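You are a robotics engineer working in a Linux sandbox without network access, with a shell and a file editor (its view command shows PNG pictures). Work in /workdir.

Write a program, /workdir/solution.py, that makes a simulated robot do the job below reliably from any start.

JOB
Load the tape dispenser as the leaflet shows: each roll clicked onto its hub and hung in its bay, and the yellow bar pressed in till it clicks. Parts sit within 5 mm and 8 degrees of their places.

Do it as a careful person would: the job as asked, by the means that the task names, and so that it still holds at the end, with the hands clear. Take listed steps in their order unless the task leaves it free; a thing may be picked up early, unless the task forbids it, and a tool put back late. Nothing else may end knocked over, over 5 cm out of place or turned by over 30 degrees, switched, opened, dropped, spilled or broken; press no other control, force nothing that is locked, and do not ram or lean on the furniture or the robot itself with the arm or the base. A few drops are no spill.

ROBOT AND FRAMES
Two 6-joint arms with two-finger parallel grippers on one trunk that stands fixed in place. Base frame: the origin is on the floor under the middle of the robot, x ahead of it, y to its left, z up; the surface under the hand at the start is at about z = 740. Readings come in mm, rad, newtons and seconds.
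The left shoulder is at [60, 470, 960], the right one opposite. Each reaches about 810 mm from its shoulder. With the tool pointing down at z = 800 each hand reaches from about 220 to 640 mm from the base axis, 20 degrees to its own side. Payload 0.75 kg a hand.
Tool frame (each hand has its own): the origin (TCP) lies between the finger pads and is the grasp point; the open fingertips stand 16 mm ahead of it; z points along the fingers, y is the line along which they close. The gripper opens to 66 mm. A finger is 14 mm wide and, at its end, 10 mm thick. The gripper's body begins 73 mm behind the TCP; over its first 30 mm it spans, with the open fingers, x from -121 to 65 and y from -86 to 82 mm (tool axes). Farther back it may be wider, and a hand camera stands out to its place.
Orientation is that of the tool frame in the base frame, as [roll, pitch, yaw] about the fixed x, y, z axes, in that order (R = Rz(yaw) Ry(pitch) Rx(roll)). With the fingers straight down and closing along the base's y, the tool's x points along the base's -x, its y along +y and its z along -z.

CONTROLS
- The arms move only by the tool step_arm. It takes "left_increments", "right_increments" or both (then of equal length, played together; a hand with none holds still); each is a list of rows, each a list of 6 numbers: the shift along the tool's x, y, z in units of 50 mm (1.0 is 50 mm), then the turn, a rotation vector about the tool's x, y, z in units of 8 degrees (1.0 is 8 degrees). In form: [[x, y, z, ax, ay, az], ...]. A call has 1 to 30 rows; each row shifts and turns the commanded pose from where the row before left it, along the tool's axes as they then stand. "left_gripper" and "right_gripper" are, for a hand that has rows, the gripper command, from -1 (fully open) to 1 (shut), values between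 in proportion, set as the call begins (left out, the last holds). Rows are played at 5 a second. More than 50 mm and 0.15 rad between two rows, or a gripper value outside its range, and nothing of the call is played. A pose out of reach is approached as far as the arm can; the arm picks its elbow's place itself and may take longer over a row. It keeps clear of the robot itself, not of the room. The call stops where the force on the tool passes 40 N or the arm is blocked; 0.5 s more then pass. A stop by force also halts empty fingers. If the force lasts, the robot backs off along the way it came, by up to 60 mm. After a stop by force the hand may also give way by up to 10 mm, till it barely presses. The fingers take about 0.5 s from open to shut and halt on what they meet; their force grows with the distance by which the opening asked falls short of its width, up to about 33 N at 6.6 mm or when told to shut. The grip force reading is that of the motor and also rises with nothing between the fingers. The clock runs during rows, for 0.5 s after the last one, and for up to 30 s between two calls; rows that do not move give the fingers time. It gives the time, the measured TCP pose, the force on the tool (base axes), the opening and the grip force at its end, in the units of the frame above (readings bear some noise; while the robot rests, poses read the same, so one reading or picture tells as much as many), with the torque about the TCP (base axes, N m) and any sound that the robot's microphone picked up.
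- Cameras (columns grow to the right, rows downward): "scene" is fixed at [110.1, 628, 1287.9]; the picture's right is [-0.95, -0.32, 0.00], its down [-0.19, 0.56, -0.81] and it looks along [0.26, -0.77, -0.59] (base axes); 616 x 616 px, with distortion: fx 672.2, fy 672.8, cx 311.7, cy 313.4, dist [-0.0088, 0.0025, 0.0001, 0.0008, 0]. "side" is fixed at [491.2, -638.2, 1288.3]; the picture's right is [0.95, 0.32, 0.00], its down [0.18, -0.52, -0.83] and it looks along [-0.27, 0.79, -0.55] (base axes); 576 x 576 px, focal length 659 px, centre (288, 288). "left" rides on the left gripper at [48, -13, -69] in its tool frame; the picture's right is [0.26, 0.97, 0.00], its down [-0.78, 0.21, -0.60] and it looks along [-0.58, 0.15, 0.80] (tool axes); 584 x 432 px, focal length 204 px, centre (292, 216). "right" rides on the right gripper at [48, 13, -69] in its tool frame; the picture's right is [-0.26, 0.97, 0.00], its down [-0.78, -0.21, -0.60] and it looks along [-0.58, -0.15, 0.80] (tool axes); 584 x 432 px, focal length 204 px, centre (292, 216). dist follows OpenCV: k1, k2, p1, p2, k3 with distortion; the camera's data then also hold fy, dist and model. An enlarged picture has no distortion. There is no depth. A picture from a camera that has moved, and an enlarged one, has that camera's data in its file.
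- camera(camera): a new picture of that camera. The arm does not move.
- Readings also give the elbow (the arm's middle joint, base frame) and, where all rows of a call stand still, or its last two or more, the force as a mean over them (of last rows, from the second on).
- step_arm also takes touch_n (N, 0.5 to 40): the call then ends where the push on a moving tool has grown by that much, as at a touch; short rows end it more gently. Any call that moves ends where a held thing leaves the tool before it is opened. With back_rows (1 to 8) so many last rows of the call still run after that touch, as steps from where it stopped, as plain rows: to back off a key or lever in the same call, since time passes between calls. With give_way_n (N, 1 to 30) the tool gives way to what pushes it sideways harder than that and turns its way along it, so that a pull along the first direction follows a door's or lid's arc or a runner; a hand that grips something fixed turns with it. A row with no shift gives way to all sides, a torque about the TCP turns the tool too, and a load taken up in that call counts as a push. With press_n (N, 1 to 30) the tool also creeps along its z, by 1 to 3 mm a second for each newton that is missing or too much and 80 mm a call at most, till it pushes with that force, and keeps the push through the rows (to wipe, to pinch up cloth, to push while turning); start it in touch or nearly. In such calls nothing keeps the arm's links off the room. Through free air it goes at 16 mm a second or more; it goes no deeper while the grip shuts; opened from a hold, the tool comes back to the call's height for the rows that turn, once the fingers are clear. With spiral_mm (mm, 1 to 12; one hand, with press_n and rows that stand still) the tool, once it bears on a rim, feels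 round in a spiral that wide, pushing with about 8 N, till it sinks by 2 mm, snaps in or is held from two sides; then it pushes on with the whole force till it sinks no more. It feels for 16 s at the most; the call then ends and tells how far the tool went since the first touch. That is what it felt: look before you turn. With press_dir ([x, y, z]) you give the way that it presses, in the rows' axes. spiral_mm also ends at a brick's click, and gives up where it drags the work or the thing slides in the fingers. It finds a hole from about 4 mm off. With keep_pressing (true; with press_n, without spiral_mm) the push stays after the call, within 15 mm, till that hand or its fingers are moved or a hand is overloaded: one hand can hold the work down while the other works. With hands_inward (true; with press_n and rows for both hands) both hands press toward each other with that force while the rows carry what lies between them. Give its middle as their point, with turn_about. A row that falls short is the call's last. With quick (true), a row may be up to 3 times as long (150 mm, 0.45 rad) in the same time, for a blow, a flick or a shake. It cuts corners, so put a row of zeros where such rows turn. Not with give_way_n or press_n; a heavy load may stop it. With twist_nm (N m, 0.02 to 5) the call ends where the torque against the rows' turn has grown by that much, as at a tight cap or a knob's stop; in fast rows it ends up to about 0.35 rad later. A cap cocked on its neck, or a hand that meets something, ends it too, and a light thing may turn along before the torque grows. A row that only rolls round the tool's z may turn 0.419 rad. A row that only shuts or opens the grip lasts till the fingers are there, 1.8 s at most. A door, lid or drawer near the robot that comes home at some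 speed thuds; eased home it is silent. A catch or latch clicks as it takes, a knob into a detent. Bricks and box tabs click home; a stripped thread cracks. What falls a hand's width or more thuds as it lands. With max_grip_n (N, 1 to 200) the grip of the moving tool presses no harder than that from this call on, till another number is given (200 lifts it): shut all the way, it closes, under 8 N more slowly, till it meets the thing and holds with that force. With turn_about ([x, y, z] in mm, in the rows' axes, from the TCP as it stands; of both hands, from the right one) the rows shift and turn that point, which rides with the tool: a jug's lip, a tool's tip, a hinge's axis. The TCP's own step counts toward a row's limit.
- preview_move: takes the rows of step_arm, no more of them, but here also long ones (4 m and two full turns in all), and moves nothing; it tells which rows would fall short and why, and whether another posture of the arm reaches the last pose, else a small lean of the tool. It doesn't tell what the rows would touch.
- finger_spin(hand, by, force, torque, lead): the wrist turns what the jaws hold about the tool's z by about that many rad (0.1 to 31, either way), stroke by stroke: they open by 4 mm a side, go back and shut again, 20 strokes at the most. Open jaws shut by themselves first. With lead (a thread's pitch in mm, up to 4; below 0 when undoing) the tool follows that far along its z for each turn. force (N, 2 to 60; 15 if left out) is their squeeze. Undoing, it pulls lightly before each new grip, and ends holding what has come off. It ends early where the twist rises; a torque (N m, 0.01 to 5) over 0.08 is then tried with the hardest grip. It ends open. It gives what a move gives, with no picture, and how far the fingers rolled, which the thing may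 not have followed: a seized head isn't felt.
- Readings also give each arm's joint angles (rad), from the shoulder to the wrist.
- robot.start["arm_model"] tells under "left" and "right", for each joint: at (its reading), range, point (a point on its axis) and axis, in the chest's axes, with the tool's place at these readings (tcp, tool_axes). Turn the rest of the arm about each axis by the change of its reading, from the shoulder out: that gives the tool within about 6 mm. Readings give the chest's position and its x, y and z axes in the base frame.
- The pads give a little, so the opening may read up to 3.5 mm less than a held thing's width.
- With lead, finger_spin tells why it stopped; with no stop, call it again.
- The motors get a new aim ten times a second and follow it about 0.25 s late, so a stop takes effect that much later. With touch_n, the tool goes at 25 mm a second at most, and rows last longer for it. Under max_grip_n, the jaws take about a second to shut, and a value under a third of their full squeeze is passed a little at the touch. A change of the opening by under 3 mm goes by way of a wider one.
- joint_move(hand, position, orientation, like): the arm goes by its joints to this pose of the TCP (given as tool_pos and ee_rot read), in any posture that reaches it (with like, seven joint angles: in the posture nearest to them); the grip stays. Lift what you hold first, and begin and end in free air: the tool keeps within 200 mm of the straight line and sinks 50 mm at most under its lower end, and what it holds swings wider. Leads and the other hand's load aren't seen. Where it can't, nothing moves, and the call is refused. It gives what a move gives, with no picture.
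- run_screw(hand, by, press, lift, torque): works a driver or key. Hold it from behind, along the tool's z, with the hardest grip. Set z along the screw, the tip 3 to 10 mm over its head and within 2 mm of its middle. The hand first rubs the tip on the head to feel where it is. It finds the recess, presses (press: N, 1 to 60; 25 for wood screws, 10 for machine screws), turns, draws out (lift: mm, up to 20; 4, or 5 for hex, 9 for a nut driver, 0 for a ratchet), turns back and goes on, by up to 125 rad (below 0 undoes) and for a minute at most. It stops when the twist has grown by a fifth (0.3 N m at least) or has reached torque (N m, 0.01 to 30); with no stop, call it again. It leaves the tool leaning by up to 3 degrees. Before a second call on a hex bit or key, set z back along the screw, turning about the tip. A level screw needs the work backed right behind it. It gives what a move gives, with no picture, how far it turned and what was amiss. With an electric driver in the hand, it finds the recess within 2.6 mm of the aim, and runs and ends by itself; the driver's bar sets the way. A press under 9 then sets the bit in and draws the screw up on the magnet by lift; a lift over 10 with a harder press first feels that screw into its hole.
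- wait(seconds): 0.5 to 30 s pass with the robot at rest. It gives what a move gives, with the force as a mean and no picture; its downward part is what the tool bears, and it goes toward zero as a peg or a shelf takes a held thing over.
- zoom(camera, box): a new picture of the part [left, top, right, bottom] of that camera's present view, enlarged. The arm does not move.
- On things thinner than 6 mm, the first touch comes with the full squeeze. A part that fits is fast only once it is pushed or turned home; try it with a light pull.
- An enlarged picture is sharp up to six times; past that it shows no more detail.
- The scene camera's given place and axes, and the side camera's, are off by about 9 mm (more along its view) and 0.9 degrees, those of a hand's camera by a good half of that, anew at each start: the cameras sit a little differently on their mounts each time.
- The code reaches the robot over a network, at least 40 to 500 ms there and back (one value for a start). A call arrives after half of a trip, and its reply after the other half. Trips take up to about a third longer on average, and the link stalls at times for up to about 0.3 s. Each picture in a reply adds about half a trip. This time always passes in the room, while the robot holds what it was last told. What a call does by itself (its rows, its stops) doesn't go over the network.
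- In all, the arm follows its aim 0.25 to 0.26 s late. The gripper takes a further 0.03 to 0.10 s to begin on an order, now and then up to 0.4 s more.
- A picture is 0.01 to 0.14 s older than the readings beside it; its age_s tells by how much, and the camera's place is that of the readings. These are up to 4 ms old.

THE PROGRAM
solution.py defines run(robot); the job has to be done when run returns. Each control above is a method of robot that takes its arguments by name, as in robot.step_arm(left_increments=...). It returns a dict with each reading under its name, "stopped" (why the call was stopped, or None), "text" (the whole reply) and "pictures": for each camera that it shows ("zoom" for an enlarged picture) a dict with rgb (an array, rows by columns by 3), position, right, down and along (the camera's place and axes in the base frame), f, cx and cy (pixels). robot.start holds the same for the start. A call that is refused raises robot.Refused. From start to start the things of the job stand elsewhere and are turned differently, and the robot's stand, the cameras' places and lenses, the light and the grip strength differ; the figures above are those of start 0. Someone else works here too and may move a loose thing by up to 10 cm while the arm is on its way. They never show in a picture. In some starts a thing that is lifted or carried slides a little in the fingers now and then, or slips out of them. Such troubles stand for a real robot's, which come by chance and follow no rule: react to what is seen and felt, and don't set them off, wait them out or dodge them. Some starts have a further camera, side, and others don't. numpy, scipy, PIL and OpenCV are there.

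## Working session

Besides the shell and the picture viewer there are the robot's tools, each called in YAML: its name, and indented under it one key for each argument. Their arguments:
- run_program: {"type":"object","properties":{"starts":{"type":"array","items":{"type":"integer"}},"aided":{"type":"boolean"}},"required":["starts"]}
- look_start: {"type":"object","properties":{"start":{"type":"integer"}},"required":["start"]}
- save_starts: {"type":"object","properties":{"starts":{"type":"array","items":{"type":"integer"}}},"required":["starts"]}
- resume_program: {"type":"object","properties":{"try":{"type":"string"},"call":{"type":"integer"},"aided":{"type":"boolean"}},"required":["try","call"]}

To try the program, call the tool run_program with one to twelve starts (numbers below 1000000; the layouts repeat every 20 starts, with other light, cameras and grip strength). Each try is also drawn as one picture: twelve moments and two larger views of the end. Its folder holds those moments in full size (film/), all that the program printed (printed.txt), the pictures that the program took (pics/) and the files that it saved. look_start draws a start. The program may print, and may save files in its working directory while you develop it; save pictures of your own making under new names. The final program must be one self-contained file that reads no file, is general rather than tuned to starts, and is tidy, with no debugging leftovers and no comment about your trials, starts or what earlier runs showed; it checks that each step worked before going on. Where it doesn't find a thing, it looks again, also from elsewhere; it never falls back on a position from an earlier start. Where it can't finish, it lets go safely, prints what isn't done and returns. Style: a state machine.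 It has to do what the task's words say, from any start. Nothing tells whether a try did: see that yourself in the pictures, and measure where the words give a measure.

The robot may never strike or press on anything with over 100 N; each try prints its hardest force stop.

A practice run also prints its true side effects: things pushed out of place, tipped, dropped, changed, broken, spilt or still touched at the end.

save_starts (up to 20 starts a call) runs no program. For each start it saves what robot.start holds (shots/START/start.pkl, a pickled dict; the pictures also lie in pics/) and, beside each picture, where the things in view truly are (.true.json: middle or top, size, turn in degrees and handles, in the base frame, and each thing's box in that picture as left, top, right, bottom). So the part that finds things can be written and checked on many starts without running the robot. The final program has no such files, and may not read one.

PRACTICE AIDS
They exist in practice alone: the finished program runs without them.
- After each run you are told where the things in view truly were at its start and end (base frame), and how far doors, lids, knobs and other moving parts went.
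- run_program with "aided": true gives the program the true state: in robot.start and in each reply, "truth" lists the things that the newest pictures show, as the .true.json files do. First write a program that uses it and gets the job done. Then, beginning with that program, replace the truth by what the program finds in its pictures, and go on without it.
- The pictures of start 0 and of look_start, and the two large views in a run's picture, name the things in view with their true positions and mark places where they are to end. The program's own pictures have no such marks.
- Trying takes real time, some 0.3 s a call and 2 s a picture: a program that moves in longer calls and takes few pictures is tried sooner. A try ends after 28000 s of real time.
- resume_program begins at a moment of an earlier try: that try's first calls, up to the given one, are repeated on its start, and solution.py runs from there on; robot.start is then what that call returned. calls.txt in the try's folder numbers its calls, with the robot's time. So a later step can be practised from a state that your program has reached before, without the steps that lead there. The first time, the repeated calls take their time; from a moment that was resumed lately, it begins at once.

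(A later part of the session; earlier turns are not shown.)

run_program:
  starts: [50,51,52,53,54,55,56,57]
  aided: false

```text
start 50: the program ran to its end; ended at 797 s after 372 calls; force stops 0; side effects: none; picture: runs/036_start50/film.png
truly, at the start (base frame, mm): tape dispenser middle [424.0, 110.0, 785.0], turned -90.0 degrees; narrow hub middle [515.0, 250.0, 793.0], turned -90.0 degrees; wide hub middle [515.0, -30.0, 799.0], turned -90.0 degrees; double-sided tape roll middle [385.0, 273.0, 752.0], turned -73.0 degrees; kraft tape roll middle [382.0, -50.0, 758.0], turned 49.0 degrees; tape rest bar middle [549.0, 101.0, 753.0], turned -98.0 degrees; kraft snack box lid lip middle [345.0, -222.0, 744.0], turned to 12.0 degrees (shut 90.0, open 0.0); kraft snack box left lid corner flap middle [254.0, -222.0, 743.0], turned to -0.0 degrees (shut 90.0, open 0.0); strawberry drink middle [362.0, 379.0, 782.0], turned -20.0 degrees; kraft snack box right lid corner flap middle [436.0, -222.0, 743.0], turned to -0.0 degrees (shut 90.0, open 0.0); mango drink middle [432.0, 379.0, 782.0], turned -20.0 degrees; kraft snack box left lid tongue middle [253.0, -258.0, 744.0], turned to -0.0 degrees (shut 36.0, open 0.0); kraft snack box right lid tongue middle [437.0, -258.0, 744.0], turned to -0.0 degrees (shut 36.0, open 0.0); kraft snack box lid middle [345.0, -295.0, 740.0], turned to -0.0 degrees (shut 90.0, open 0.0); kraft snack box left lid skirt middle [256.0, -296.0, 743.0], turned to 12.0 degrees (shut 90.0, open 0.0); kraft snack box right lid skirt middle [434.0, -296.0, 743.0], turned to 12.0 degrees (shut 90.0, open 0.0)
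truly, at the end (base frame, mm): tape dispenser middle [398.0, 125.0, 785.0], turned -87.0 degrees; narrow hub middle [414.0, 162.0, 812.0], turned 3.0 degrees; wide hub middle [418.0, 95.0, 812.0], turned 3.0 degrees; double-sided tape roll middle [414.0, 161.0, 812.0], turned 3.0 degrees; kraft tape roll middle [418.0, 96.0, 812.0], turned 3.0 degrees; tape rest bar middle [334.0, 122.0, 807.0], turned -87.0 degrees; strawberry drink middle [362.0, 379.0, 782.0], turned -20.0 degrees; mango drink middle [362.0, 447.0, 782.0], turned -90.0 degrees; mango drink middle [432.0, 379.0, 782.0], turned -20.0 degrees; strawberry drink middle [432.0, 447.0, 782.0], turned -55.0 degrees; strawberry drink middle [362.0, 515.0, 782.0], turned -90.0 degrees; kraft snack box back wall middle [345.0, -386.0, 740.0], turned to -0.0 degrees (shut 90.0, open 0.0); mango drink middle [432.0, 515.0, 782.0], turned -55.0 degrees; kraft snack box middle [345.0, -475.0, 740.0], turned 0.0 degrees; kraft snack box left back corner flap middle [261.0, -390.0, 740.0], turned to 0.0 degrees (shut 90.0, open 0.0); kraft snack box left back tongue middle [229.0, -436.0, 750.0], turned to -0.0 degrees (shut 65.0, open 0.0)
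truly, parts that move: kraft snack box lid lip turns from 90 (shut) to 0 (open) degrees: 12 at the start, 12 to 12 on the way, 12 at the end; kraft snack box left lid corner flap turns from 90 (shut) to 0 (open) degrees: -0 at the start, -0 to -0 on the way, -0 at the end; kraft snack box right lid corner flap turns from 90 (shut) to 0 (open) degrees: -0 at the start, -0 to -0 on the way, -0 at the end; kraft snack box left lid tongue turns from 36 (shut) to 0 (open) degrees: -0 at the start, -0 to -0 on the way, -0 at the end; kraft snack box right lid tongue turns from 36 (shut) to 0 (open) degrees: -0 at the start, -0 to -0 on the way, -0 at the end; kraft snack box lid turns from 90 (shut) to 0 (open) degrees: -0 at the start, -0 to -0 on the way, -0 at the end; kraft snack box left lid skirt turns from 90 (shut) to 0 (open) degrees: 12 at the start, 12 to 12 on the way, 12 at the end; kraft snack box right lid skirt turns from 90 (shut) to 0 (open) degrees: 12 at the start, 12 to 12 on the way, 12 at the end
Setback: the dispenser has been moved.
The dispenser is loaded.

start 51: the program ran to its end; ended at 826 s after 429 calls; force stops 0; side effects: none; picture: runs/036_start51/film.png
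truly, at the start (base frame, mm): tape dispenser middle [371.0, 71.0, 785.0], turned -89.0 degrees; narrow hub middle [465.0, 200.0, 793.0], turned -90.0 degrees; wide hub middle [465.0, -80.0, 799.0], turned -90.0 degrees; double-sided tape roll middle [349.0, 217.0, 752.0], turned -90.0 degrees; kraft tape roll middle [328.0, -110.0, 758.0], turned 57.0 degrees; tape rest bar middle [479.0, 48.0, 753.0], turned -89.0 degrees; strawberry drink middle [312.0, 329.0, 782.0], turned -20.0 degrees; mango drink middle [382.0, 329.0, 782.0], turned -20.0 degrees; leaflet middle [630.0, 53.0, 873.0], turned -90.0 degrees; kraft snack box lid lip middle [295.0, -272.0, 744.0], turned to 12.0 degrees (shut 90.0, open 0.0); mango drink middle [312.0, 397.0, 782.0], turned -90.0 degrees; strawberry drink middle [382.0, 397.0, 782.0], turned -55.0 degrees; kraft snack box right lid corner flap middle [386.0, -272.0, 743.0], turned to -0.0 degrees (shut 90.0, open 0.0); kraft snack box left lid corner flap middle [204.0, -272.0, 743.0], turned to -0.0 degrees (shut 90.0, open 0.0); kraft snack box right lid tongue middle [387.0, -308.0, 744.0], turned to -0.0 degrees (shut 36.0, open 0.0); mango drink middle [452.0, 397.0, 782.0], turned 15.0 degrees
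truly, at the end (base frame, mm): tape dispenser middle [371.0, 71.0, 785.0], turned -89.0 degrees; narrow hub middle [389.0, 110.0, 812.0], turned -179.0 degrees; wide hub middle [390.0, 39.0, 812.0], turned 1.0 degrees; double-sided tape roll middle [389.0, 108.0, 812.0], turned -179.0 degrees; kraft tape roll middle [390.0, 41.0, 812.0], turned -179.0 degrees; tape rest bar middle [307.0, 70.0, 807.0], turned -89.0 degrees; mango drink middle [312.0, 397.0, 782.0], turned -90.0 degrees; strawberry drink middle [382.0, 397.0, 782.0], turned -55.0 degrees; strawberry drink middle [312.0, 465.0, 782.0], turned -90.0 degrees; strawberry drink middle [312.0, 329.0, 782.0], turned -20.0 degrees; mango drink middle [382.0, 465.0, 782.0], turned -55.0 degrees; mango drink middle [382.0, 329.0, 782.0], turned -20.0 degrees; mango drink middle [452.0, 397.0, 782.0], turned 15.0 degrees; strawberry drink middle [452.0, 465.0, 782.0], turned 15.0 degrees; kraft snack box right lid skirt middle [385.0, -345.0, 743.0], turned to 12.0 degrees (shut 90.0, open 0.0); kraft snack box back wall middle [295.0, -436.0, 740.0], turned to -0.0 degrees (shut 90.0, open 0.0)
truly, parts that move: kraft snack box lid lip turns from 90 (shut) to 0 (open) degrees: 12 at the start, 12 to 12 on the way, 12 at the end; kraft snack box right lid corner flap turns from 90 (shut) to 0 (open) degrees: -0 at the start, -0 to -0 on the way, -0 at the end; kraft snack box left lid corner flap turns from 90 (shut) to 0 (open) degrees: -0 at the start, -0 to -0 on the way, -0 at the end; kraft snack box right lid tongue turns from 36 (shut) to 0 (open) degrees: -0 at the start, -0 to -0 on the way, -0 at the end; kraft snack box right lid skirt turns from 90 (shut) to 0 (open) degrees: 12 at the start,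 12 to 12 on the way, 12 at the end; kraft snack box back wall turns from 90 (shut) to 0 (open) degrees: -0 at the start, -0 to -0 on the way, -0 at the end; kraft snack box right back corner flap turns from 90 (shut) to 0 (open) degrees: 0 at the start, 0 to 0 on the way, 0 at the end; kraft snack box lid turns from 90 (shut) to 0 (open) degrees: -0 at the start, -0 to -0 on the way, -0 at the end
Setback: the dispenser has been moved.
Setback: the dispenser has been moved.
Setback: stopped in row 3 (right hand): the held thing left the tool; the commanded pose is now the measured one.
The dispenser is loaded.

start 52: the program ran to its end; ended at 638 s after 325 calls; force stops 0; side effects: none; picture: runs/036_start52/film.png
truly, at the start (base frame, mm): tape dispenser middle [319.0, 73.0, 785.0], turned -2.0 degrees; narrow hub middle [465.0, 200.0, 793.0], turned -90.0 degrees; wide hub middle [465.0, -80.0, 799.0], turned -90.0 degrees; double-sided tape roll middle [358.0, 233.0, 752.0], turned -90.0 degrees; kraft tape roll middle [345.0, -112.0, 758.0], turned -81.0 degrees; tape rest bar middle [419.0, 65.0, 753.0], turned -83.0 degrees; kraft snack box lid lip middle [295.0, -272.0, 744.0], turned to 12.0 degrees (shut 90.0, open 0.0); kraft snack box right lid corner flap middle [386.0, -272.0, 743.0], turned to -0.0 degrees (shut 90.0, open 0.0); kraft snack box left lid corner flap middle [204.0, -272.0, 743.0], turned to -0.0 degrees (shut 90.0, open 0.0); kraft snack box right lid tongue middle [387.0, -308.0, 744.0], turned to -0.0 degrees (shut 36.0, open 0.0); kraft snack box left lid tongue middle [203.0, -308.0, 744.0], turned to -0.0 degrees (shut 36.0, open 0.0); kraft snack box lid middle [295.0, -345.0, 740.0], turned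 to -0.0 degrees (shut 90.0, open 0.0); kraft snack box right lid skirt middle [385.0, -345.0, 743.0], turned to 12.0 degrees (shut 90.0, open 0.0); kraft snack box left lid skirt middle [206.0, -345.0, 743.0], turned to 12.0 degrees (shut 90.0, open 0.0); strawberry drink middle [312.0, 329.0, 782.0], turned -20.0 degrees; mango drink middle [382.0, 329.0, 782.0], turned -20.0 degrees
truly, at the end (base frame, mm): tape dispenser middle [319.0, 73.0, 785.0], turned -2.0 degrees; narrow hub middle [284.0, 92.0, 812.0], turned -92.0 degrees; wide hub middle [350.0, 90.0, 812.0], turned -92.0 degrees; double-sided tape roll middle [285.0, 92.0, 812.0], turned -92.0 degrees; kraft tape roll middle [349.0, 90.0, 812.0], turned -92.0 degrees; tape rest bar middle [316.0, 9.0, 807.0], turned -2.0 degrees; mango drink middle [312.0, 397.0, 782.0], turned -90.0 degrees; strawberry drink middle [382.0, 397.0, 782.0], turned -55.0 degrees; strawberry drink middle [312.0, 465.0, 782.0], turned -90.0 degrees; mango drink middle [382.0, 465.0, 782.0], turned -55.0 degrees; strawberry drink middle [312.0, 329.0, 782.0], turned -20.0 degrees; mango drink middle [382.0, 329.0, 782.0], turned -20.0 degrees; mango drink middle [452.0, 397.0, 782.0], turned 15.0 degrees; strawberry drink middle [452.0, 465.0, 782.0], turned 15.0 degrees; kraft snack box right lid skirt middle [385.0, -345.0, 743.0], turned to 12.0 degrees (shut 90.0, open 0.0); kraft snack box right back corner flap middle [380.0, -440.0, 740.0], turned to 0.0 degrees (shut 90.0, open 0.0)
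truly, parts that move: kraft snack box lid lip turns from 90 (shut) to 0 (open) degrees: 12 at the start, 12 to 12 on the way, 12 at the end; kraft snack box right lid corner flap turns from 90 (shut) to 0 (open) degrees: -0 at the start, -0 to -0 on the way, -0 at the end; kraft snack box left lid corner flap turns from 90 (shut) to 0 (open) degrees: -0 at the start, -0 to -0 on the way, -0 at the end; kraft snack box right lid tongue turns from 36 (shut) to 0 (open) degrees: -0 at the start, -0 to -0 on the way, -0 at the end; kraft snack box left lid tongue turns from 36 (shut) to 0 (open) degrees: -0 at the start, -0 to -0 on the way, -0 at the end; kraft snack box lid turns from 90 (shut) to 0 (open) degrees: -0 at the start, -0 to -0 on the way, -0 at the end; kraft snack box right lid skirt turns from 90 (shut) to 0 (open) degrees: 12 at the start, 12 to 12 on the way, 12 at the end; kraft snack box left lid skirt turns from 90 (shut) to 0 (open) degrees: 12 at the start, 12 to 12 on the way, 12 at the end
The dispenser is loaded.

start 53: the program ran to its end; ended at 857 s after 463 calls; force stops 0; side effects: none; picture: runs/036_start53/film.png
truly, at the start (base frame, mm): tape dispenser middle [444.0, 57.0, 785.0], turned -93.0 degrees; narrow hub middle [515.0, 200.0, 793.0], turned -90.0 degrees; wide hub middle [515.0, -80.0, 799.0], turned -90.0 degrees; double-sided tape roll middle [395.0, 217.0, 752.0], turned 7.0 degrees; kraft tape roll middle [373.0, -109.0, 758.0], turned -160.0 degrees; tape rest bar middle [552.0, 60.0, 753.0], turned -90.0 degrees; kraft snack box lid lip middle [345.0, -272.0, 744.0], turned to 12.0 degrees (shut 90.0, open 0.0); kraft snack box right lid corner flap middle [436.0, -272.0, 743.0],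 turned to -0.0 degrees (shut 90.0, open 0.0); kraft snack box right lid tongue middle [437.0, -308.0, 744.0], turned to -0.0 degrees (shut 36.0, open 0.0); kraft snack box left lid corner flap middle [254.0, -272.0, 743.0], turned to -0.0 degrees (shut 90.0, open 0.0); kraft snack box lid middle [345.0, -345.0, 740.0], turned to -0.0 degrees (shut 90.0, open 0.0); kraft snack box left lid tongue middle [253.0, -308.0, 744.0], turned to -0.0 degrees (shut 36.0, open 0.0); kraft snack box right lid skirt middle [434.0, -346.0, 743.0], turned to 12.0 degrees (shut 90.0, open 0.0); kraft snack box left lid skirt middle [256.0, -346.0, 743.0], turned to 12.0 degrees (shut 90.0, open 0.0); strawberry drink middle [362.0, 329.0, 782.0], turned -20.0 degrees; mango drink middle [432.0, 329.0, 782.0], turned -20.0 degrees
truly, at the end (base frame, mm): tape dispenser middle [444.0, 57.0, 785.0], turned -93.0 degrees; narrow hub middle [463.0, 94.0, 812.0], turned -3.0 degrees; wide hub middle [459.0, 25.0, 812.0], turned -3.0 degrees; double-sided tape roll middle [463.0, 93.0, 812.0], turned 177.0 degrees; kraft tape roll middle [460.0, 26.0, 812.0], turned -3.0 degrees; tape rest bar middle [380.0, 61.0, 807.0], turned -93.0 degrees; mango drink middle [362.0, 397.0, 782.0], turned -90.0 degrees; strawberry drink middle [362.0, 465.0, 782.0], turned -90.0 degrees; strawberry drink middle [362.0, 329.0, 782.0], turned -20.0 degrees; strawberry drink middle [432.0, 397.0, 782.0], turned -55.0 degrees; mango drink middle [432.0, 465.0, 782.0], turned -55.0 degrees; mango drink middle [432.0, 329.0, 782.0], turned -20.0 degrees; kraft snack box back wall middle [345.0, -436.0, 740.0], turned to -0.0 degrees (shut 90.0, open 0.0); kraft snack box lid middle [345.0, -345.0, 740.0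], turned to -0.0 degrees (shut 90.0, open 0.0); mango drink middle [502.0, 397.0, 782.0], turned 15.0 degrees; kraft snack box left back corner flap middle [261.0, -440.0, 740.0], turned to 0.0 degrees (shut 90.0, open 0.0)
truly, parts that move: kraft snack box lid lip turns from 90 (shut) to 0 (open) degrees: 12 at the start, 12 to 12 on the way, 12 at the end; kraft snack box right lid corner flap turns from 90 (shut) to 0 (open) degrees: -0 at the start, -0 to -0 on the way, -0 at the end; kraft snack box right lid tongue turns from 36 (shut) to 0 (open) degrees: -0 at the start, -0 to -0 on the way, -0 at the end; kraft snack box left lid corner flap turns from 90 (shut) to 0 (open) degrees: -0 at the start, -0 to -0 on the way, -0 at the end; kraft snack box lid turns from 90 (shut) to 0 (open) degrees: -0 at the start, -0 to -0 on the way, -0 at the end; kraft snack box left lid tongue turns from 36 (shut) to 0 (open) degrees: -0 at the start, -0 to -0 on the way, -0 at the end; kraft snack box right lid skirt turns from 90 (shut) to 0 (open) degrees: 12 at the start, 12 to 12 on the way, 12 at the end; kraft snack box left lid skirt turns from 90 (shut) to 0 (open) degrees: 12 at the start, 12 to 12 on the way, 12 at the end
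Setback: something is in the way of the left hand.
Setback: something is in the way of the left hand.
The dispenser is loaded.

start 54: the program ran to its end; ended at 955 s after 433 calls; force stops 0; side effects: none; picture: runs/036_start54/film.png
truly, at the start (base frame, mm): tape dispenser middle [425.0, 6.0, 785.0], turned -86.0 degrees; narrow hub middle [515.0, 150.0, 793.0], turned -90.0 degrees; wide hub middle [515.0, -130.0, 799.0], turned -90.0 degrees; double-sided tape roll middle [385.0, 162.0, 752.0], turned -156.0 degrees; kraft tape roll middle [390.0, -220.0, 758.0], turned -90.0 degrees; tape rest bar middle [551.0, -5.0, 753.0], turned -90.0 degrees; kraft snack box right lid tongue middle [437.0, -358.0, 744.0], turned to -0.0 degrees (shut 36.0, open 0.0); kraft snack box right lid corner flap middle [436.0, -322.0, 743.0], turned to -0.0 degrees (shut 90.0, open 0.0); kraft snack box right lid skirt middle [434.0, -396.0, 743.0], turned to 12.0 degrees (shut 90.0, open 0.0); kraft snack box lid lip middle [345.0, -322.0, 744.0], turned to 12.0 degrees (shut 90.0, open 0.0); kraft snack box lid middle [345.0, -395.0, 740.0], turned to -0.0 degrees (shut 90.0, open 0.0); kraft snack box right back corner flap middle [429.0, -490.0, 740.0], turned to 0.0 degrees (shut 90.0, open 0.0); leaflet middle [664.0, -490.0, 873.0], turned -90.0 degrees; kraft snack box right back tongue middle [461.0, -536.0, 750.0], turned to -0.0 degrees (shut 65.0, open 0.0); kraft snack box back wall middle [345.0, -486.0, 740.0], turned to -0.0 degrees (shut 90.0, open 0.0); strawberry drink middle [362.0, 279.0, 782.0], turned -20.0 degrees
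truly, at the end (base frame, mm): tape dispenser middle [425.0, 6.0, 785.0], turned -86.0 degrees; narrow hub middle [441.0, 45.0, 812.0], turned -176.0 degrees; wide hub middle [446.0, -22.0, 812.0], turned 4.0 degrees; double-sided tape roll middle [441.0, 44.0, 812.0], turned -176.0 degrees; kraft tape roll middle [446.0, -21.0, 812.0], turned 4.0 degrees; tape rest bar middle [361.0, 1.0, 807.0], turned -86.0 degrees; strawberry drink middle [362.0, 415.0, 782.0], turned -90.0 degrees; mango drink middle [362.0, 347.0, 782.0], turned -90.0 degrees; mango drink middle [432.0, 415.0, 782.0], turned -55.0 degrees; strawberry drink middle [432.0, 347.0, 782.0], turned -55.0 degrees; strawberry drink middle [362.0, 279.0, 782.0], turned -20.0 degrees; kraft snack box lid middle [345.0, -395.0, 740.0], turned to -0.0 degrees (shut 90.0, open 0.0); mango drink middle [432.0, 279.0, 782.0], turned -20.0 degrees; kraft snack box lid lip middle [345.0, -322.0, 744.0], turned to 12.0 degrees (shut 90.0, open 0.0); kraft snack box left lid skirt middle [256.0, -396.0, 743.0], turned to 12.0 degrees (shut 90.0, open 0.0); strawberry drink middle [502.0, 415.0, 782.0], turned 15.0 degrees
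truly, parts that move: kraft snack box right lid tongue turns from 36 (shut) to 0 (open) degrees: -0 at the start, -0 to -0 on the way, -0 at the end; kraft snack box right lid corner flap turns from 90 (shut) to 0 (open) degrees: -0 at the start, -0 to -0 on the way, -0 at the end; kraft snack box right lid skirt turns from 90 (shut) to 0 (open) degrees: 12 at the start, 12 to 12 on the way, 12 at the end; kraft snack box lid lip turns from 90 (shut) to 0 (open) degrees: 12 at the start, 12 to 12 on the way, 12 at the end; kraft snack box lid turns from 90 (shut) to 0 (open) degrees: -0 at the start, -0 to -0 on the way, -0 at the end; kraft snack box right back corner flap turns from 90 (shut) to 0 (open) degrees: 0 at the start, 0 to 0 on the way, 0 at the end; kraft snack box right back tongue turns from 65 (shut) to 0 (open) degrees: -0 at the start, -0 to -0 on the way, -0 at the end; kraft snack box back wall turns from 90 (shut) to 0 (open) degrees: -0 at the start, -0 to -0 on the way, -0 at the end
Setback: the bar slipped from the left hand.
The dispenser is loaded.

start 55: the program ran to its end; ended at 691 s after 362 calls; force stops 0; side effects: none; picture: runs/036_start55/film.png
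truly, at the start (base frame, mm): tape dispenser middle [494.0, 172.0, 785.0], turned -93.0 degrees; narrow hub middle [565.0, 300.0, 793.0], turned -90.0 degrees; wide hub middle [565.0, 20.0, 799.0], turned -90.0 degrees; double-sided tape roll middle [423.0, 333.0, 752.0], turned -89.0 degrees; kraft tape roll middle [440.0, -15.0, 758.0], turned -164.0 degrees; tape rest bar middle [602.0, 160.0, 753.0], turned -90.0 degrees; kraft snack box left lid corner flap middle [304.0, -172.0, 743.0], turned to -0.0 degrees (shut 90.0, open 0.0); kraft snack box left lid tongue middle [303.0, -208.0, 744.0], turned to -0.0 degrees (shut 36.0, open 0.0); strawberry drink middle [412.0, 429.0, 782.0], turned -20.0 degrees; kraft snack box lid lip middle [395.0, -172.0, 744.0], turned to 12.0 degrees (shut 90.0, open 0.0); kraft snack box left lid skirt middle [306.0, -246.0, 743.0], turned to 12.0 degrees (shut 90.0, open 0.0); mango drink middle [482.0, 429.0, 782.0], turned -20.0 degrees; kraft snack box lid middle [395.0, -245.0, 740.0], turned to -0.0 degrees (shut 90.0, open 0.0); mango drink middle [412.0, 497.0, 782.0], turned -90.0 degrees; kraft snack box right lid corner flap middle [486.0, -172.0, 743.0], turned to -0.0 degrees (shut 90.0, open 0.0); kraft snack box right lid tongue middle [487.0, -208.0, 744.0], turned to -0.0 degrees (shut 36.0, open 0.0)
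truly, at the end (base frame, mm): tape dispenser middle [494.0, 172.0, 785.0], turned -93.0 degrees; narrow hub middle [514.0, 207.0, 812.0], turned -3.0 degrees; wide hub middle [510.0, 141.0, 812.0], turned -3.0 degrees; double-sided tape roll middle [514.0, 206.0, 812.0], turned -3.0 degrees; kraft tape roll middle [510.0, 142.0, 812.0], turned -3.0 degrees; tape rest bar middle [430.0, 175.0, 807.0], turned -93.0 degrees; strawberry drink middle [412.0, 429.0, 782.0], turned -20.0 degrees; mango drink middle [412.0, 497.0, 782.0], turned -90.0 degrees; kraft snack box left back tongue middle [279.0, -386.0, 750.0], turned to -0.0 degrees (shut 65.0, open 0.0); kraft snack box left wall middle [296.0, -425.0, 747.0], turned to 12.0 degrees (shut 90.0, open 0.0); mango drink middle [482.0, 429.0, 782.0], turned -20.0 degrees; kraft snack box left front tongue middle [279.0, -464.0, 750.0], turned to -0.0 degrees (shut 65.0, open 0.0); kraft snack box left back corner flap middle [311.0, -340.0, 740.0], turned to 0.0 degrees (shut 90.0, open 0.0); kraft snack box middle [395.0, -425.0, 740.0], turned 0.0 degrees; kraft snack box back wall middle [395.0, -336.0, 740.0], turned to -0.0 degrees (shut 90.0, open 0.0); strawberry drink middle [482.0, 497.0, 782.0], turned -55.0 degrees
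truly, parts that move: kraft snack box left lid corner flap turns from 90 (shut) to 0 (open) degrees: -0 at the start, -0 to -0 on the way, -0 at the end; kraft snack box left lid tongue turns from 36 (shut) to 0 (open) degrees: -0 at the start, -0 to -0 on the way, -0 at the end; kraft snack box lid lip turns from 90 (shut) to 0 (open) degrees: 12 at the start, 12 to 12 on the way, 12 at the end; kraft snack box left lid skirt turns from 90 (shut) to 0 (open) degrees: 12 at the start, 12 to 12 on the way, 12 at the end; kraft snack box lid turns from 90 (shut) to 0 (open) degrees: -0 at the start, -0 to -0 on the way, -0 at the end; kraft snack box right lid corner flap turns from 90 (shut) to 0 (open) degrees: -0 at the start, -0 to -0 on the way, -0 at the end; kraft snack box right lid tongue turns from 36 (shut) to 0 (open) degrees: -0 at the start, -0 to -0 on the way, -0 at the end; kraft snack box left back tongue turns from 65 (shut) to 0 (open) degrees: -0 at the start, -0 to -0 on the way, -0 at the end
The dispenser is loaded.

start 56: the program ran to its end; ended at 740 s after 360 calls; force stops 0; side effects: none; picture: runs/036_start56/film.png
truly, at the start (base frame, mm): tape dispenser middle [354.0, 61.0, 785.0], turned -89.0 degrees; narrow hub middle [465.0, 200.0, 793.0], turned -90.0 degrees; wide hub middle [465.0, -80.0, 799.0], turned -90.0 degrees; double-sided tape roll middle [343.0, 220.0, 752.0], turned -6.0 degrees; kraft tape roll middle [327.0, -95.0, 758.0], turned -32.0 degrees; tape rest bar middle [485.0, 74.0, 753.0], turned -97.0 degrees; kraft snack box right lid corner flap middle [386.0, -272.0, 743.0], turned to -0.0 degrees (shut 90.0, open 0.0); kraft snack box lid lip middle [295.0, -272.0, 744.0],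 turned to 12.0 degrees (shut 90.0, open 0.0); kraft snack box right lid tongue middle [387.0, -308.0, 744.0], turned to -0.0 degrees (shut 36.0, open 0.0); kraft snack box right lid skirt middle [384.0, -346.0, 743.0], turned to 12.0 degrees (shut 90.0, open 0.0); kraft snack box lid middle [295.0, -345.0, 740.0], turned to -0.0 degrees (shut 90.0, open 0.0); strawberry drink middle [312.0, 329.0, 782.0], turned -20.0 degrees; mango drink middle [382.0, 329.0, 782.0], turned -20.0 degrees; kraft snack box left lid skirt middle [206.0, -346.0, 743.0], turned to 12.0 degrees (shut 90.0, open 0.0); leaflet middle [621.0, 60.0, 873.0], turned -90.0 degrees; kraft snack box right back corner flap middle [379.0, -440.0, 740.0], turned to 0.0 degrees (shut 90.0, open 0.0)
truly, at the end (base frame, mm): tape dispenser middle [354.0, 62.0, 785.0], turned -89.0 degrees; narrow hub middle [371.0, 97.0, 812.0], turned -180.0 degrees; wide hub middle [372.0, 30.0, 812.0], turned 1.0 degrees; double-sided tape roll middle [371.0, 96.0, 812.0], turned -180.0 degrees; kraft tape roll middle [372.0, 32.0, 812.0], turned 1.0 degrees; tape rest bar middle [290.0, 61.0, 807.0], turned 91.0 degrees; mango drink middle [312.0, 397.0, 782.0], turned -90.0 degrees; strawberry drink middle [382.0, 397.0, 782.0], turned -55.0 degrees; strawberry drink middle [312.0, 465.0, 782.0], turned -90.0 degrees; mango drink middle [382.0, 465.0, 782.0], turned -55.0 degrees; strawberry drink middle [312.0, 329.0, 782.0], turned -20.0 degrees; mango drink middle [382.0, 329.0, 782.0], turned -20.0 degrees; mango drink middle [452.0, 397.0, 782.0], turned 15.0 degrees; strawberry drink middle [452.0, 465.0, 782.0], turned 15.0 degrees; kraft snack box right lid skirt middle [384.0, -346.0, 743.0], turned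 to 12.0 degrees (shut 90.0, open 0.0); kraft snack box back wall middle [295.0, -436.0, 740.0], turned to -0.0 degrees (shut 90.0, open 0.0)
truly, parts that move: kraft snack box right lid corner flap turns from 90 (shut) to 0 (open) degrees: -0 at the start, -0 to -0 on the way, -0 at the end; kraft snack box lid lip turns from 90 (shut) to 0 (open) degrees: 12 at the start, 12 to 12 on the way, 12 at the end; kraft snack box right lid tongue turns from 36 (shut) to 0 (open) degrees: -0 at the start, -0 to -0 on the way, -0 at the end; kraft snack box right lid skirt turns from 90 (shut) to 0 (open) degrees: 12 at the start, 12 to 12 on the way, 12 at the end; kraft snack box lid turns from 90 (shut) to 0 (open) degrees: -0 at the start, -0 to -0 on the way, -0 at the end; kraft snack box left lid skirt turns from 90 (shut) to 0 (open) degrees: 12 at the start, 12 to 12 on the way, 12 at the end; kraft snack box right back corner flap turns from 90 (shut) to 0 (open) degrees: 0 at the start, 0 to 0 on the way, 0 at the end; kraft snack box back wall turns from 90 (shut) to 0 (open) degrees: -0 at the start, -0 to -0 on the way, -0 at the end
The dispenser is loaded.

start 57: the program ran to its end; ended at 664 s after 368 calls; force stops 0; side effects: none; picture: runs/036_start57/film.png
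truly, at the start (base frame, mm): tape dispenser middle [424.0, 110.0, 785.0], turned -90.0 degrees; narrow hub middle [515.0, 250.0, 793.0], turned -90.0 degrees; wide hub middle [515.0, -30.0, 799.0], turned -90.0 degrees; double-sided tape roll middle [382.0, 269.0, 752.0], turned 37.0 degrees; kraft tape roll middle [382.0, -51.0, 758.0], turned -144.0 degrees; tape rest bar middle [544.0, 120.0, 753.0], turned -83.0 degrees; strawberry drink middle [362.0, 379.0, 782.0], turned -20.0 degrees; mango drink middle [432.0, 379.0, 782.0], turned -20.0 degrees; kraft snack box lid lip middle [345.0, -222.0, 744.0], turned to 12.0 degrees (shut 90.0, open 0.0); kraft snack box left lid corner flap middle [254.0, -222.0, 743.0], turned to -0.0 degrees (shut 90.0, open 0.0); kraft snack box left lid tongue middle [253.0, -258.0, 744.0], turned to -0.0 degrees (shut 36.0, open 0.0); kraft snack box right lid corner flap middle [436.0, -222.0, 743.0], turned to -0.0 degrees (shut 90.0, open 0.0); mango drink middle [362.0, 447.0, 782.0], turned -90.0 degrees; kraft snack box lid middle [345.0, -295.0, 740.0], turned to -0.0 degrees (shut 90.0, open 0.0); kraft snack box right lid tongue middle [437.0, -258.0, 744.0], turned to -0.0 degrees (shut 36.0, open 0.0); strawberry drink middle [432.0, 447.0, 782.0], turned -55.0 degrees
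truly, at the end (base frame, mm): tape dispenser middle [375.0, 117.0, 785.0], turned -90.0 degrees; narrow hub middle [393.0, 154.0, 812.0], turned -180.0 degrees; wide hub middle [393.0, 86.0, 812.0], turned 0.0 degrees; double-sided tape roll middle [393.0, 152.0, 812.0], turned 0.0 degrees; kraft tape roll middle [393.0, 88.0, 812.0], turned 0.0 degrees; tape rest bar middle [311.0, 117.0, 807.0], turned -90.0 degrees; strawberry drink middle [362.0, 379.0, 782.0], turned -20.0 degrees; mango drink middle [362.0, 447.0, 782.0], turned -90.0 degrees; mango drink middle [432.0, 379.0, 782.0], turned -20.0 degrees; strawberry drink middle [432.0, 447.0, 782.0], turned -55.0 degrees; strawberry drink middle [362.0, 515.0, 782.0], turned -90.0 degrees; mango drink middle [432.0, 515.0, 782.0], turned -55.0 degrees; kraft snack box back wall middle [345.0, -386.0, 740.0], turned to -0.0 degrees (shut 90.0, open 0.0); mango drink middle [502.0, 447.0, 782.0], turned 15.0 degrees; kraft snack box middle [345.0, -475.0, 740.0], turned 0.0 degrees; kraft snack box left back corner flap middle [261.0, -390.0, 740.0], turned to 0.0 degrees (shut 90.0, open 0.0)
truly, parts that move: kraft snack box lid lip turns from 90 (shut) to 0 (open) degrees: 12 at the start, 12 to 12 on the way, 12 at the end; kraft snack box left lid corner flap turns from 90 (shut) to 0 (open) degrees: -0 at the start, -0 to -0 on the way, -0 at the end; kraft snack box left lid tongue turns from 36 (shut) to 0 (open) degrees: -0 at the start, -0 to -0 on the way, -0 at the end; kraft snack box right lid corner flap turns from 90 (shut) to 0 (open) degrees: -0 at the start, -0 to -0 on the way, -0 at the end; kraft snack box lid turns from 90 (shut) to 0 (open) degrees: -0 at the start, -0 to -0 on the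 way, -0 at the end; kraft snack box right lid tongue turns from 36 (shut) to 0 (open) degrees: -0 at the start, -0 to -0 on the way, -0 at the end; kraft snack box left lid skirt turns from 90 (shut) to 0 (open) degrees: 12 at the start, 12 to 12 on the way, 12 at the end; kraft snack box back wall turns from 90 (shut) to 0 (open) degrees: -0 at the start, -0 to -0 on the way, -0 at the end
Setback: the dispenser is not where it was.
The dispenser is loaded.
```

```bash
cd /workdir && cat tools/s.sh tools/f.sh tools/t.sh; for s in 50 51 53 54 57; do echo == $s; tools/s.sh 036_start$s; done
```

```text
#!/bin/bash
# compact view of a run's log
for r in "$@"; do echo "== $r"; grep -E 'STATE|SETBACK| !|False|  fit |detect|fingers' runs/$r/log.txt | grep -v "None \['heard: snap'\]" | grep -v "None \['stops so far" | sed -E 's/ sd \[.*//; s/ +/ /g' | awk '/STATE/{printf "%s%s:%s ", (p?"":""), $1,$3; p=1; next} {if(p)print ""; p=0; print}' | cut -c1-200 | head -${N:-60}; echo; done
#!/bin/bash
# f.sh RUN from to [keep 'is' pattern]
grep -v "stops so far" /workdir/runs/$1/log.txt | sed -E 's/ +/ /g; s/ sd \[.*//' | awk -v a=$2 -v b=$3 -v k="${4:-NONE}" '$1>=a && $1<=b && ($2!="is" || $0~k) && $2!="cpu"' | cut -c1-${W:-170} | head -${N:-50}
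#!/bin/bash
# t.sh RUN from to NAME : story of one thing
grep -E "STATE|SETB|INJECT|heard|(is|detect .|examine .|track .) $4|plan .*w[0-9]" /workdir/runs/$1/log.txt | awk -v a=$2 -v b=$3 '$1>=a && $1<=b' | sed -E 's/ +/ /g; s/ sd \[.*//; s/ None / /; s/\.[0-9]? / /g; s/\.[0-9]?\]/]/g; s/\.0([,)])/\1/g' | awk '/STATE/{printf "%s:%s ", $1,$3; next} $2=="is"{k=$0; sub(/^[0-9]+ /,"",k); if(k==last)next; last=k} {print}' | cut -c1-${W:-150} | head -${N:-50}
== 50
== 036_start50
0:begin 
0 fingers l True e0.85 c0.76 [ 3.4 2.3 -13. 0. 0.3 -0.2]
0 fingers r True e0.85 c0.71 [-3.3 3. -3.4 -0.1 -0.1 0. ]
0:survey 
6 fit e0.79 c0.72 sh1.00
6 detect r dispenser True [413.7 115.2 785. ] [ 0. -0. -86.2]
7 fit e0.69 c0.90 sh1.00
7 detect r narrow hub True [495.4 260.4 793. ] [-0. 0. -0.]
8 fit e0.84 c0.54 sh0.93
8 detect r white roll True [364.3 274.5 752. ] [ 0. 0. -0.]
9 fit e0.75 c0.92 sh1.00
9 detect r wide hub True [514.3 -19.2 799. ] [-0. 0. -0.]
10 fit e0.83 c0.46 sh1.00
10 detect r kraft roll True [382.9 -48.7 758. ] [ 0. -0. 0.]
11 fit e0.83 c0.38 sh0.64
11 detect r bar True [539.2 112.9 753. ] [-0. 0. 85.7]
11:survey 22:pick 38:set_bar 
42 fit e0.27 c0.18 sh0.83
42 SETBACK set_bar the dispenser has been moved
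42:recover 44:survey 
52 detect r wide hub False 
53:survey 61:set_bar 84:pick 100:set_roll 120:press_roll 138:pick 154:hand_over 174:hand_over 196:hang_reel 232:pick 250:set_roll 271:press_roll 289:pick 305:hand_over 325:hang_reel 361:finish 361:sur

== 51
== 036_start51
0:begin 
0 fingers l True e0.84 c0.73 [-4.1 -6.9 2.9 -0.1 -0.2 0.1]
0 fingers r True e0.82 c0.62 [ 2.5 0.4 -3.6 -0.1 -0.1 0.2]
0:survey 
6 fit e0.72 c0.71 sh1.00
6 detect r dispenser True [369.7 76.6 785. ] [ 0. -0. -87.6]
7 fit e0.64 c0.94 sh1.00
7 detect r narrow hub True [461. 206.7 793. ] [-0. 0. -0.1]
8 fit e0.81 c0.68 sh0.96
8 detect r white roll True [344.7 220.9 752. ] [0.1 0. 0. ]
9 fit e0.70 c0.93 sh1.00
9 detect r wide hub True [466.3 -73.6 799. ] [ 0. -0. -0.1]
10 fit e0.79 c0.36 sh1.00
10 detect r kraft roll True [ 330. -106.3 758. ] [-0. 0. -0.1]
11 fit e0.79 c0.42 sh1.00
11 detect r bar True [476.8 54.2 753. ] [-0.1 0. 92.1]
11:survey 22:pick 
38 fit e0.56 c0.19 sh0.71
38 fit e0.64 c0.18 sh0.46
38:set_bar 
42 fit e0.60 c0.55 sh0.72
42 fit e0.60 c0.55 sh0.72
42 fit e0.46 c-0.01 sh0.59
42 fit e0.59 c0.31 sh0.57
42 SETBACK set_bar the dispenser has been moved
42:recover 44:survey 
55 fit e0.58 c0.16 sh0.62
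55 fit e0.61 c0.16 sh0.61
55:set_bar 
60 fit e0.61 c0.33 sh0.69
60 fit e0.61 c0.34 sh0.69
63 fit e0.60 c0.29 sh0.71
63 SETBACK set_bar the dispenser has been moved
63:recover 66:survey 
73 detect r white roll False 
75:survey 84:set_bar 107:pick 124:set_roll 145:press_roll 161:pick 177:hand_over 198:hand_over 
221 fit e0.66 c0.37 sh0.96
221 fit e0.66 c0.37 sh0.96
221:hang_reel 257:pick 
272 ! step_arm stopped in row 3 (right hand): the held thing left the tool; the commanded pose is now the measured one ['stopped in row 3 (right hand): the held thing left the tool; the commanded pose
272 SETBACK pick stopped in row 3 (right hand): the held thing left the tool; the commanded pose is now the measured one
272:recover 277:survey 
286 fit e0.78 c0.50 sh0.53
287 fit e0.78 c0.50 sh0.53
288 fit e0.78 c0.50 sh0.53
288 detect l kraft roll True [ 323.8 -105.4 758. ] [-0. -0. 0.1]
289:examine 
295 fit e0.79 c0.40 sh1.00
295:pick 311:set_roll 333:press_roll 349:pick 365:hand_over 384:hang_reel 418:finish 418:survey 427:finish 

== 53
== 036_start53
0:begin 
0 fingers l True e0.81 c0.77 [-3.5 1.7 -9.9 -0.1 -0.1 -0.2]
0 fingers r True e0.84 c0.57 [ 6.6 2. -2.5 0. 0. 0.2]
0:survey 
6 fit e0.73 c0.71 sh1.00
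6 detect r dispenser True [454.1 46.2 785. ] [ -0. 0. -97.2]
7 fit e0.62 c0.77 sh0.57
7 detect r narrow hub True [534.9 182. 793. ] [-0. -0. 0.]
8 fit e0.78 c0.77 sh1.00
8 detect r white roll True [417.1 207.7 752. ] [ 0. 0. -0.]
9 fit e0.70 c0.91 sh1.00
9 detect r wide hub True [515.2 -97. 799. ] [-0. 0. 0.1]
10 fit e0.79 c0.42 sh1.00
10 detect r kraft roll True [ 371. -116. 758.] [-0. 0. -0.]
11 fit e0.83 c0.44 sh0.70
11 detect r bar True [561.6 40. 753. ] [-0. -0. 85.9]
11:survey 22:pick 
32 SETBACK pick something is in the way of the left hand
32:recover 38:survey 
45 detect l kraft roll False 
46:survey 
54 detect r kraft roll False 
55:survey 
64 detect l kraft roll False 
65:survey 74:examine 
80 fit e0.84 c0.50 sh1.00
80 fit e0.62 c0.55 sh1.00
80 fit e0.62 c0.38 sh1.00
80 fit e0.77 c0.59 sh1.00
81:pick 
91 SETBACK pick something is in the way of the left hand
91:recover 97:survey 
104 detect r white roll False 
105 detect r kraft roll False 
106:survey 
115 detect l kraft roll False 
116:survey 125:examine 
131 fit e0.84 c0.50 sh1.00
131 fit e0.61 c0.58 sh1.00
131 fit e0.60 c0.36 sh1.00
131 fit e0.77 c0.60 sh1.00
132:pick 148:set_bar 170:pick 186:set_roll 
200 fit e0.57 c0.69 sh0.21
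206:press_roll 224:pick 240:hand_over 260:hand_over 
263 ! refused joint_move it found no way there; nothing moved
286:hang_reel 322:pick 340:set_roll 361:press_roll 379:pick 395:hand_over 415:hang_reel 451:finish 451:survey 460:finish 

== 54
== 036_start54
0:begin 
0 fingers l True e0.83 c0.71 [ 0.4 -2. -6.8 -0.2 0.1 -0.1]
0 fingers r True e0.86 c0.50 [ 2.2 5.5 -4.1 0.4 0. 0.1]
0:survey 
6 fit e0.73 c0.81 sh1.00
6 detect r dispenser True [433.4 -3.1 785. ] [ -0. -0. -86.7]
7 fit e0.70 c0.95 sh0.64
7 detect r narrow hub True [525. 138.9 793. ] [-0. 0. 0.]
8 fit e0.83 c0.71 sh1.00
8 detect r white roll True [394.9 152.3 752. ] [ 0. 0. -0.]
9 fit e0.75 c0.91 sh0.81
9 detect r wide hub True [ 521.1 -140.7 799. ] [-0. 0. -0.1]
10 fit e0.80 c0.32 sh1.00
10 detect r kraft roll True [ 394.6 -228.8 758. ] [-0.1 -0. -0. ]
11 fit e0.85 c0.39 sh1.00
11 detect r bar True [557.9 -16.4 753. ] [-0.1 0. 89.4]
11:survey 22:pick 38:set_bar 
39 SETBACK set_bar the bar slipped from the left hand
39:recover 41:survey 
50 fit e0.76 c0.62 sh0.90
50 fit e0.84 c0.74 sh0.82
50 fit e0.66 c0.76 sh0.85
50 fit e0.73 c0.49 sh0.87
51 fit e0.73 c0.63 sh0.91
51 fit e0.84 c0.77 sh0.81
51 fit e0.66 c0.75 sh0.86
51 fit e0.74 c0.54 sh0.87
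52 fit e0.75 c0.63 sh0.90
52 fit e0.83 c0.75 sh0.81
52 fit e0.65 c0.76 sh0.87
52 fit e0.73 c0.51 sh0.86
52 detect l bar True [541.2 66.6 749. ] [90. -0. 89.6]
52:examine 
56 fit e0.80 c0.75 sh0.84
56 fit e0.58 c0.73 sh0.92
56 fit e0.69 c0.56 sh0.92
56 fit e0.71 c0.47 sh0.94
56:pick 75:hand_over 
76 ! refused joint_move it found no way there; nothing moved
96:set_bar 
99 ! refused joint_move it found no way there; nothing moved
144:press_bar 163:pick 181:set_roll 201:press_roll 219:pick 236:hand_over 255:hang_reel 291:pick 307:set_roll 329:press_roll 345:pick 361:hand_over 380:hang_reel 420:finish 420:survey 429:finish 

== 57
== 036_start57
0:begin 
0 fingers l True e0.85 c0.77 [ 1.1 -1.8 0.5 0.1 -0. 0.3]
0 fingers r True e0.84 c0.68 [-4.2 1.3 1. -0.1 -0.1 0.1]
0:survey 
6 fit e0.80 c0.83 sh1.00
6 detect r dispenser True [421.4 111.4 785. ] [ 0. -0. -89.]
7 fit e0.71 c0.91 sh1.00
7 detect r narrow hub True [509.8 252.6 793. ] [-0. 0. -0.1]
8 fit e0.83 c0.76 sh1.00
8 detect r white roll True [376.1 268.6 752. ] [ 0. 0. -0.1]
9 fit e0.75 c0.89 sh1.00
9 detect r wide hub True [515. -27.5 799. ] [-0. 0. 0.]
10 fit e0.83 c0.44 sh1.00
10 detect r kraft roll True [382.1 -51.2 758. ] [-0. -0. -0.]
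11 fit e0.84 c0.43 sh0.81
11 detect r bar True [540.6 122.2 753. ] [-0. 0. 97.7]
11:survey 22:pick 38:set_bar 
42 fit e0.40 c0.17 sh0.76
42 fit e0.34 c0.29 sh0.80
42 track l dispenser False e0.34 c0.29 sh0.80 [ -7. -13. 0.6 11.5 -5.6 0.3]
42 SETBACK set_bar the dispenser is not where it was
42:recover 44:survey 
50 fit e0.37 c0.37 sh1.00
55:set_bar 78:pick 94:set_roll 114:press_roll 132:pick 148:hand_over 167:hand_over 190:hang_reel 226:pick 244:set_roll 265:press_roll 283:pick 299:hand_over 318:hang_reel 
328 fit e0.74 c0.21 sh0.18
328 fit e0.77 c0.03 sh0.20
357:finish 357:survey 366:finish 
```

```bash
cd /workdir && sed -n 100,225p src/80_job.py
```

```text
                is_home = norm(shift) < 13 and tilt < 0.2
            elif part is self.bar:
                is_home = self.bar_height() < 3 and (self.bar_clicked or self.bar_presses > 2)
            else:
                is_home = abs(shift[0]) < 4.5 and norm(shift) < 7 and tilt < 0.12
            if is_home:
                self.home.add(part)
                self.world.put(part, self.world.pose(self.dispenser) @ part.seat(), GRASPED)
            else:
                self.home.discard(part)
        self.dispenser.riders = [thing for thing in self.things
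                                 if thing in self.home or thing is self.bar and self.bar_height() < math.inf]

    def can_place(self, arm):
        if arm.way is not self.part.ways[0]:
            return False
        worth = self.planner.best_place(arm, self.part)[0]
        if worth > 0.25:
            return True
        other = max(self.planner.best_holds(self.planner.other(arm), self.part))[0]
        return worth > min(0.4 * other, other)

    # ------------------------------------------------------------ small steps

    def park(self, arm):
        if not self.planner.is_parked(arm):
            self.motion.travel(arm, self.parked[arm])

    def see(self, arm, *things):
        for thing in self.eyes.look(arm, things):
            raise Setback('the %s is not where it was' % thing.name)

    def glance(self, arm, gap, thing, pose):
        """Where the hand or its load hides a thing from a pose, look at the thing from beside that pose."""
        def merit(place):
            reach = self.planner.rate(arm, gap, place, UP, 0)[0]
            return min(self.eyes.showing(arm, thing, place), 0.55, 2 * reach) - norm(place[:3, 3] - pose[:3, 3]) / 600
        if self.eyes.showing(arm, thing, pose) < 1.5 * ENOUGH_SHOWING:
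            places = [move(*point) @ pose for r in (45, 80) for point in circle(r, 25, 12)]
            self.motion.travel(arm, self.planner.entry(arm, gap, max(places, key=merit), UP, 0))
            self.see(arm, thing)

    def approach(self, arm, gap, goal, things, stops, back=UP, depth=STAND_OFF):
        """Come at goal() from its back, looking at the things from the stand-off and from each stop."""
        self.attempt = goal()
        self.glance(arm, gap, things[0], shifted(goal(), back, depth))
        self.motion.travel(arm, self.planner.entry(arm, gap, goal(), back, depth))
        arm.way_out = back, self.world.tool(arm)[:3, 3] @ back
        for distance in (depth, *stops):
            if distance < depth:
                self.motion.glide(arm, shifted(goal(), back, distance))
            before = goal()
            self.see(arm, *things)
            if norm(arm.gap(before, goal()) * (1, 1, 1, 60, 60, 60)) > 6 + distance / 7:
                raise Setback('the %s has been moved' % things[0].name)

    def leave(self, arm):
        """Back out to the stand-off, veering toward the shoulder where the arm would be at full stretch."""
        if arm.way_out:
            (back, level), tool = arm.way_out, self.world.tool(arm)
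            goal = shifted(tool, back, level - tool[:3, 3] @ back)
            inward = (arm.shoulder - goal[:3, 3]) / norm(arm.shoulder - goal[:3, 3])
            excess = arm.overreach(goal @ inv(tool) @ arm.pose(arm.q)) + 15
            self.motion.glide(arm, shifted(goal, inward, max(excess, 0)), 20.0, 8.0)
            arm.way_out = None

    def lift(self, arm):
        """Lift the load; where something overhangs it, first draw it out sideways."""
        points = carry(self.world.pose(arm.load), arm.load.shape.hull)

        def merit(shift):
            gaps = [self.room.leeway(arm.load, points + shift + UP * height) for height in range(2, 60, 6)]
            return min(3, *gaps) - norm(shift) / 10
        shift = max([np.zeros(3)] + [np.array(point) for r in (6, 12, 20) for point in circle(r, 2, 12)], key=merit)
        if shift.any() and points[:, 2].min() < TABLE + 8:
            self.motion.glide(arm, move(*shift) @ self.world.tool(arm), 10.0)
        arm.way_out = UP, self.world.tool(arm)[2, 3] + STAND_OFF
        self.leave(arm)

    def grasp(self, arm, gap, part, way, flip, how):
        grip = way.grip(flip, *how)

        def goal():
            return self.world.pose(part) @ grip
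        self.motion.grip(arm, way.width + SPARE)
        self.approach(arm, gap, goal, [part], (26,), (self.world.pose(part) @ way.at(how[1]))[:3, 2])
        self.motion.settle(arm, goal(), 1.7)
        self.motion.grip(arm, 0)
        if not way.width - 5 < arm.opening < way.width + 4:
            raise Setback('the %s is not between the fingers' % part.name)
        self.world.put(part, self.world.tool(arm) @ inv(way.grip(flip, *how[:3])), GRASPED, arm)
        arm.load, arm.way, arm.hold, self.fumbles = part, way, arm.opening, 0

    def bring(self, stops):
        """Carry the held part to its base. Returns the arm and the function that gives the tool's goal."""
        part, arm = self.part, self.part.holder
        self.park(self.planner.other(arm))
        there = self.planner.best_place(arm, part)[1]
        gap = self.planner.checker(arm, arm.way.width + 13, touching=[part.base])

        def goal():
            return self.world.pose(part.base) @ part.goal(inv(self.world.in_hand(part)), there)
        self.approach(arm, gap, goal, [part.base, part], stops, UP, part.stand_off)
        return arm, goal

    def release(self, arm):
        thing, arm.load = arm.load, None
        if thing.holder is arm:
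            self.world.put(thing, self.world.pose(thing), GRASPED)
        self.motion.grip(arm, min(arm.opening + 13, WIDE_OPEN))

    def push(self, thing, opening, goal, force):
        """Press a thing onto its base with the fingertips, at the best goal(flip, lean, around). True at a click."""
        planner = self.planner
        gaps = {arm: planner.checker(arm, opening, touching=[thing, thing.base]) for arm in self.arms}

        def merit(choice, lean, around):
            arm, flip = choice
            worth = planner.rate(arm, gaps[arm], goal(flip, lean, around))[0]
            return worth - 0.3 * abs(lean) - 0.1 * planner.is_parked(arm)
        _, (arm, flip), how = optimise(merit, itertools.product(self.arms, FLIPS), [(-0.8, 0.8), AROUND], 14)
        self.park(planner.other(arm))
        self.motion.grip(arm, opening)
        clicks = self.motion.clicks
        self.approach(arm, gaps[arm], lambda: goal(flip, *how), [thing], (20,))
        self.motion.settle(arm, shifted(goal(flip, *how), UP, 4), 2.0)
```

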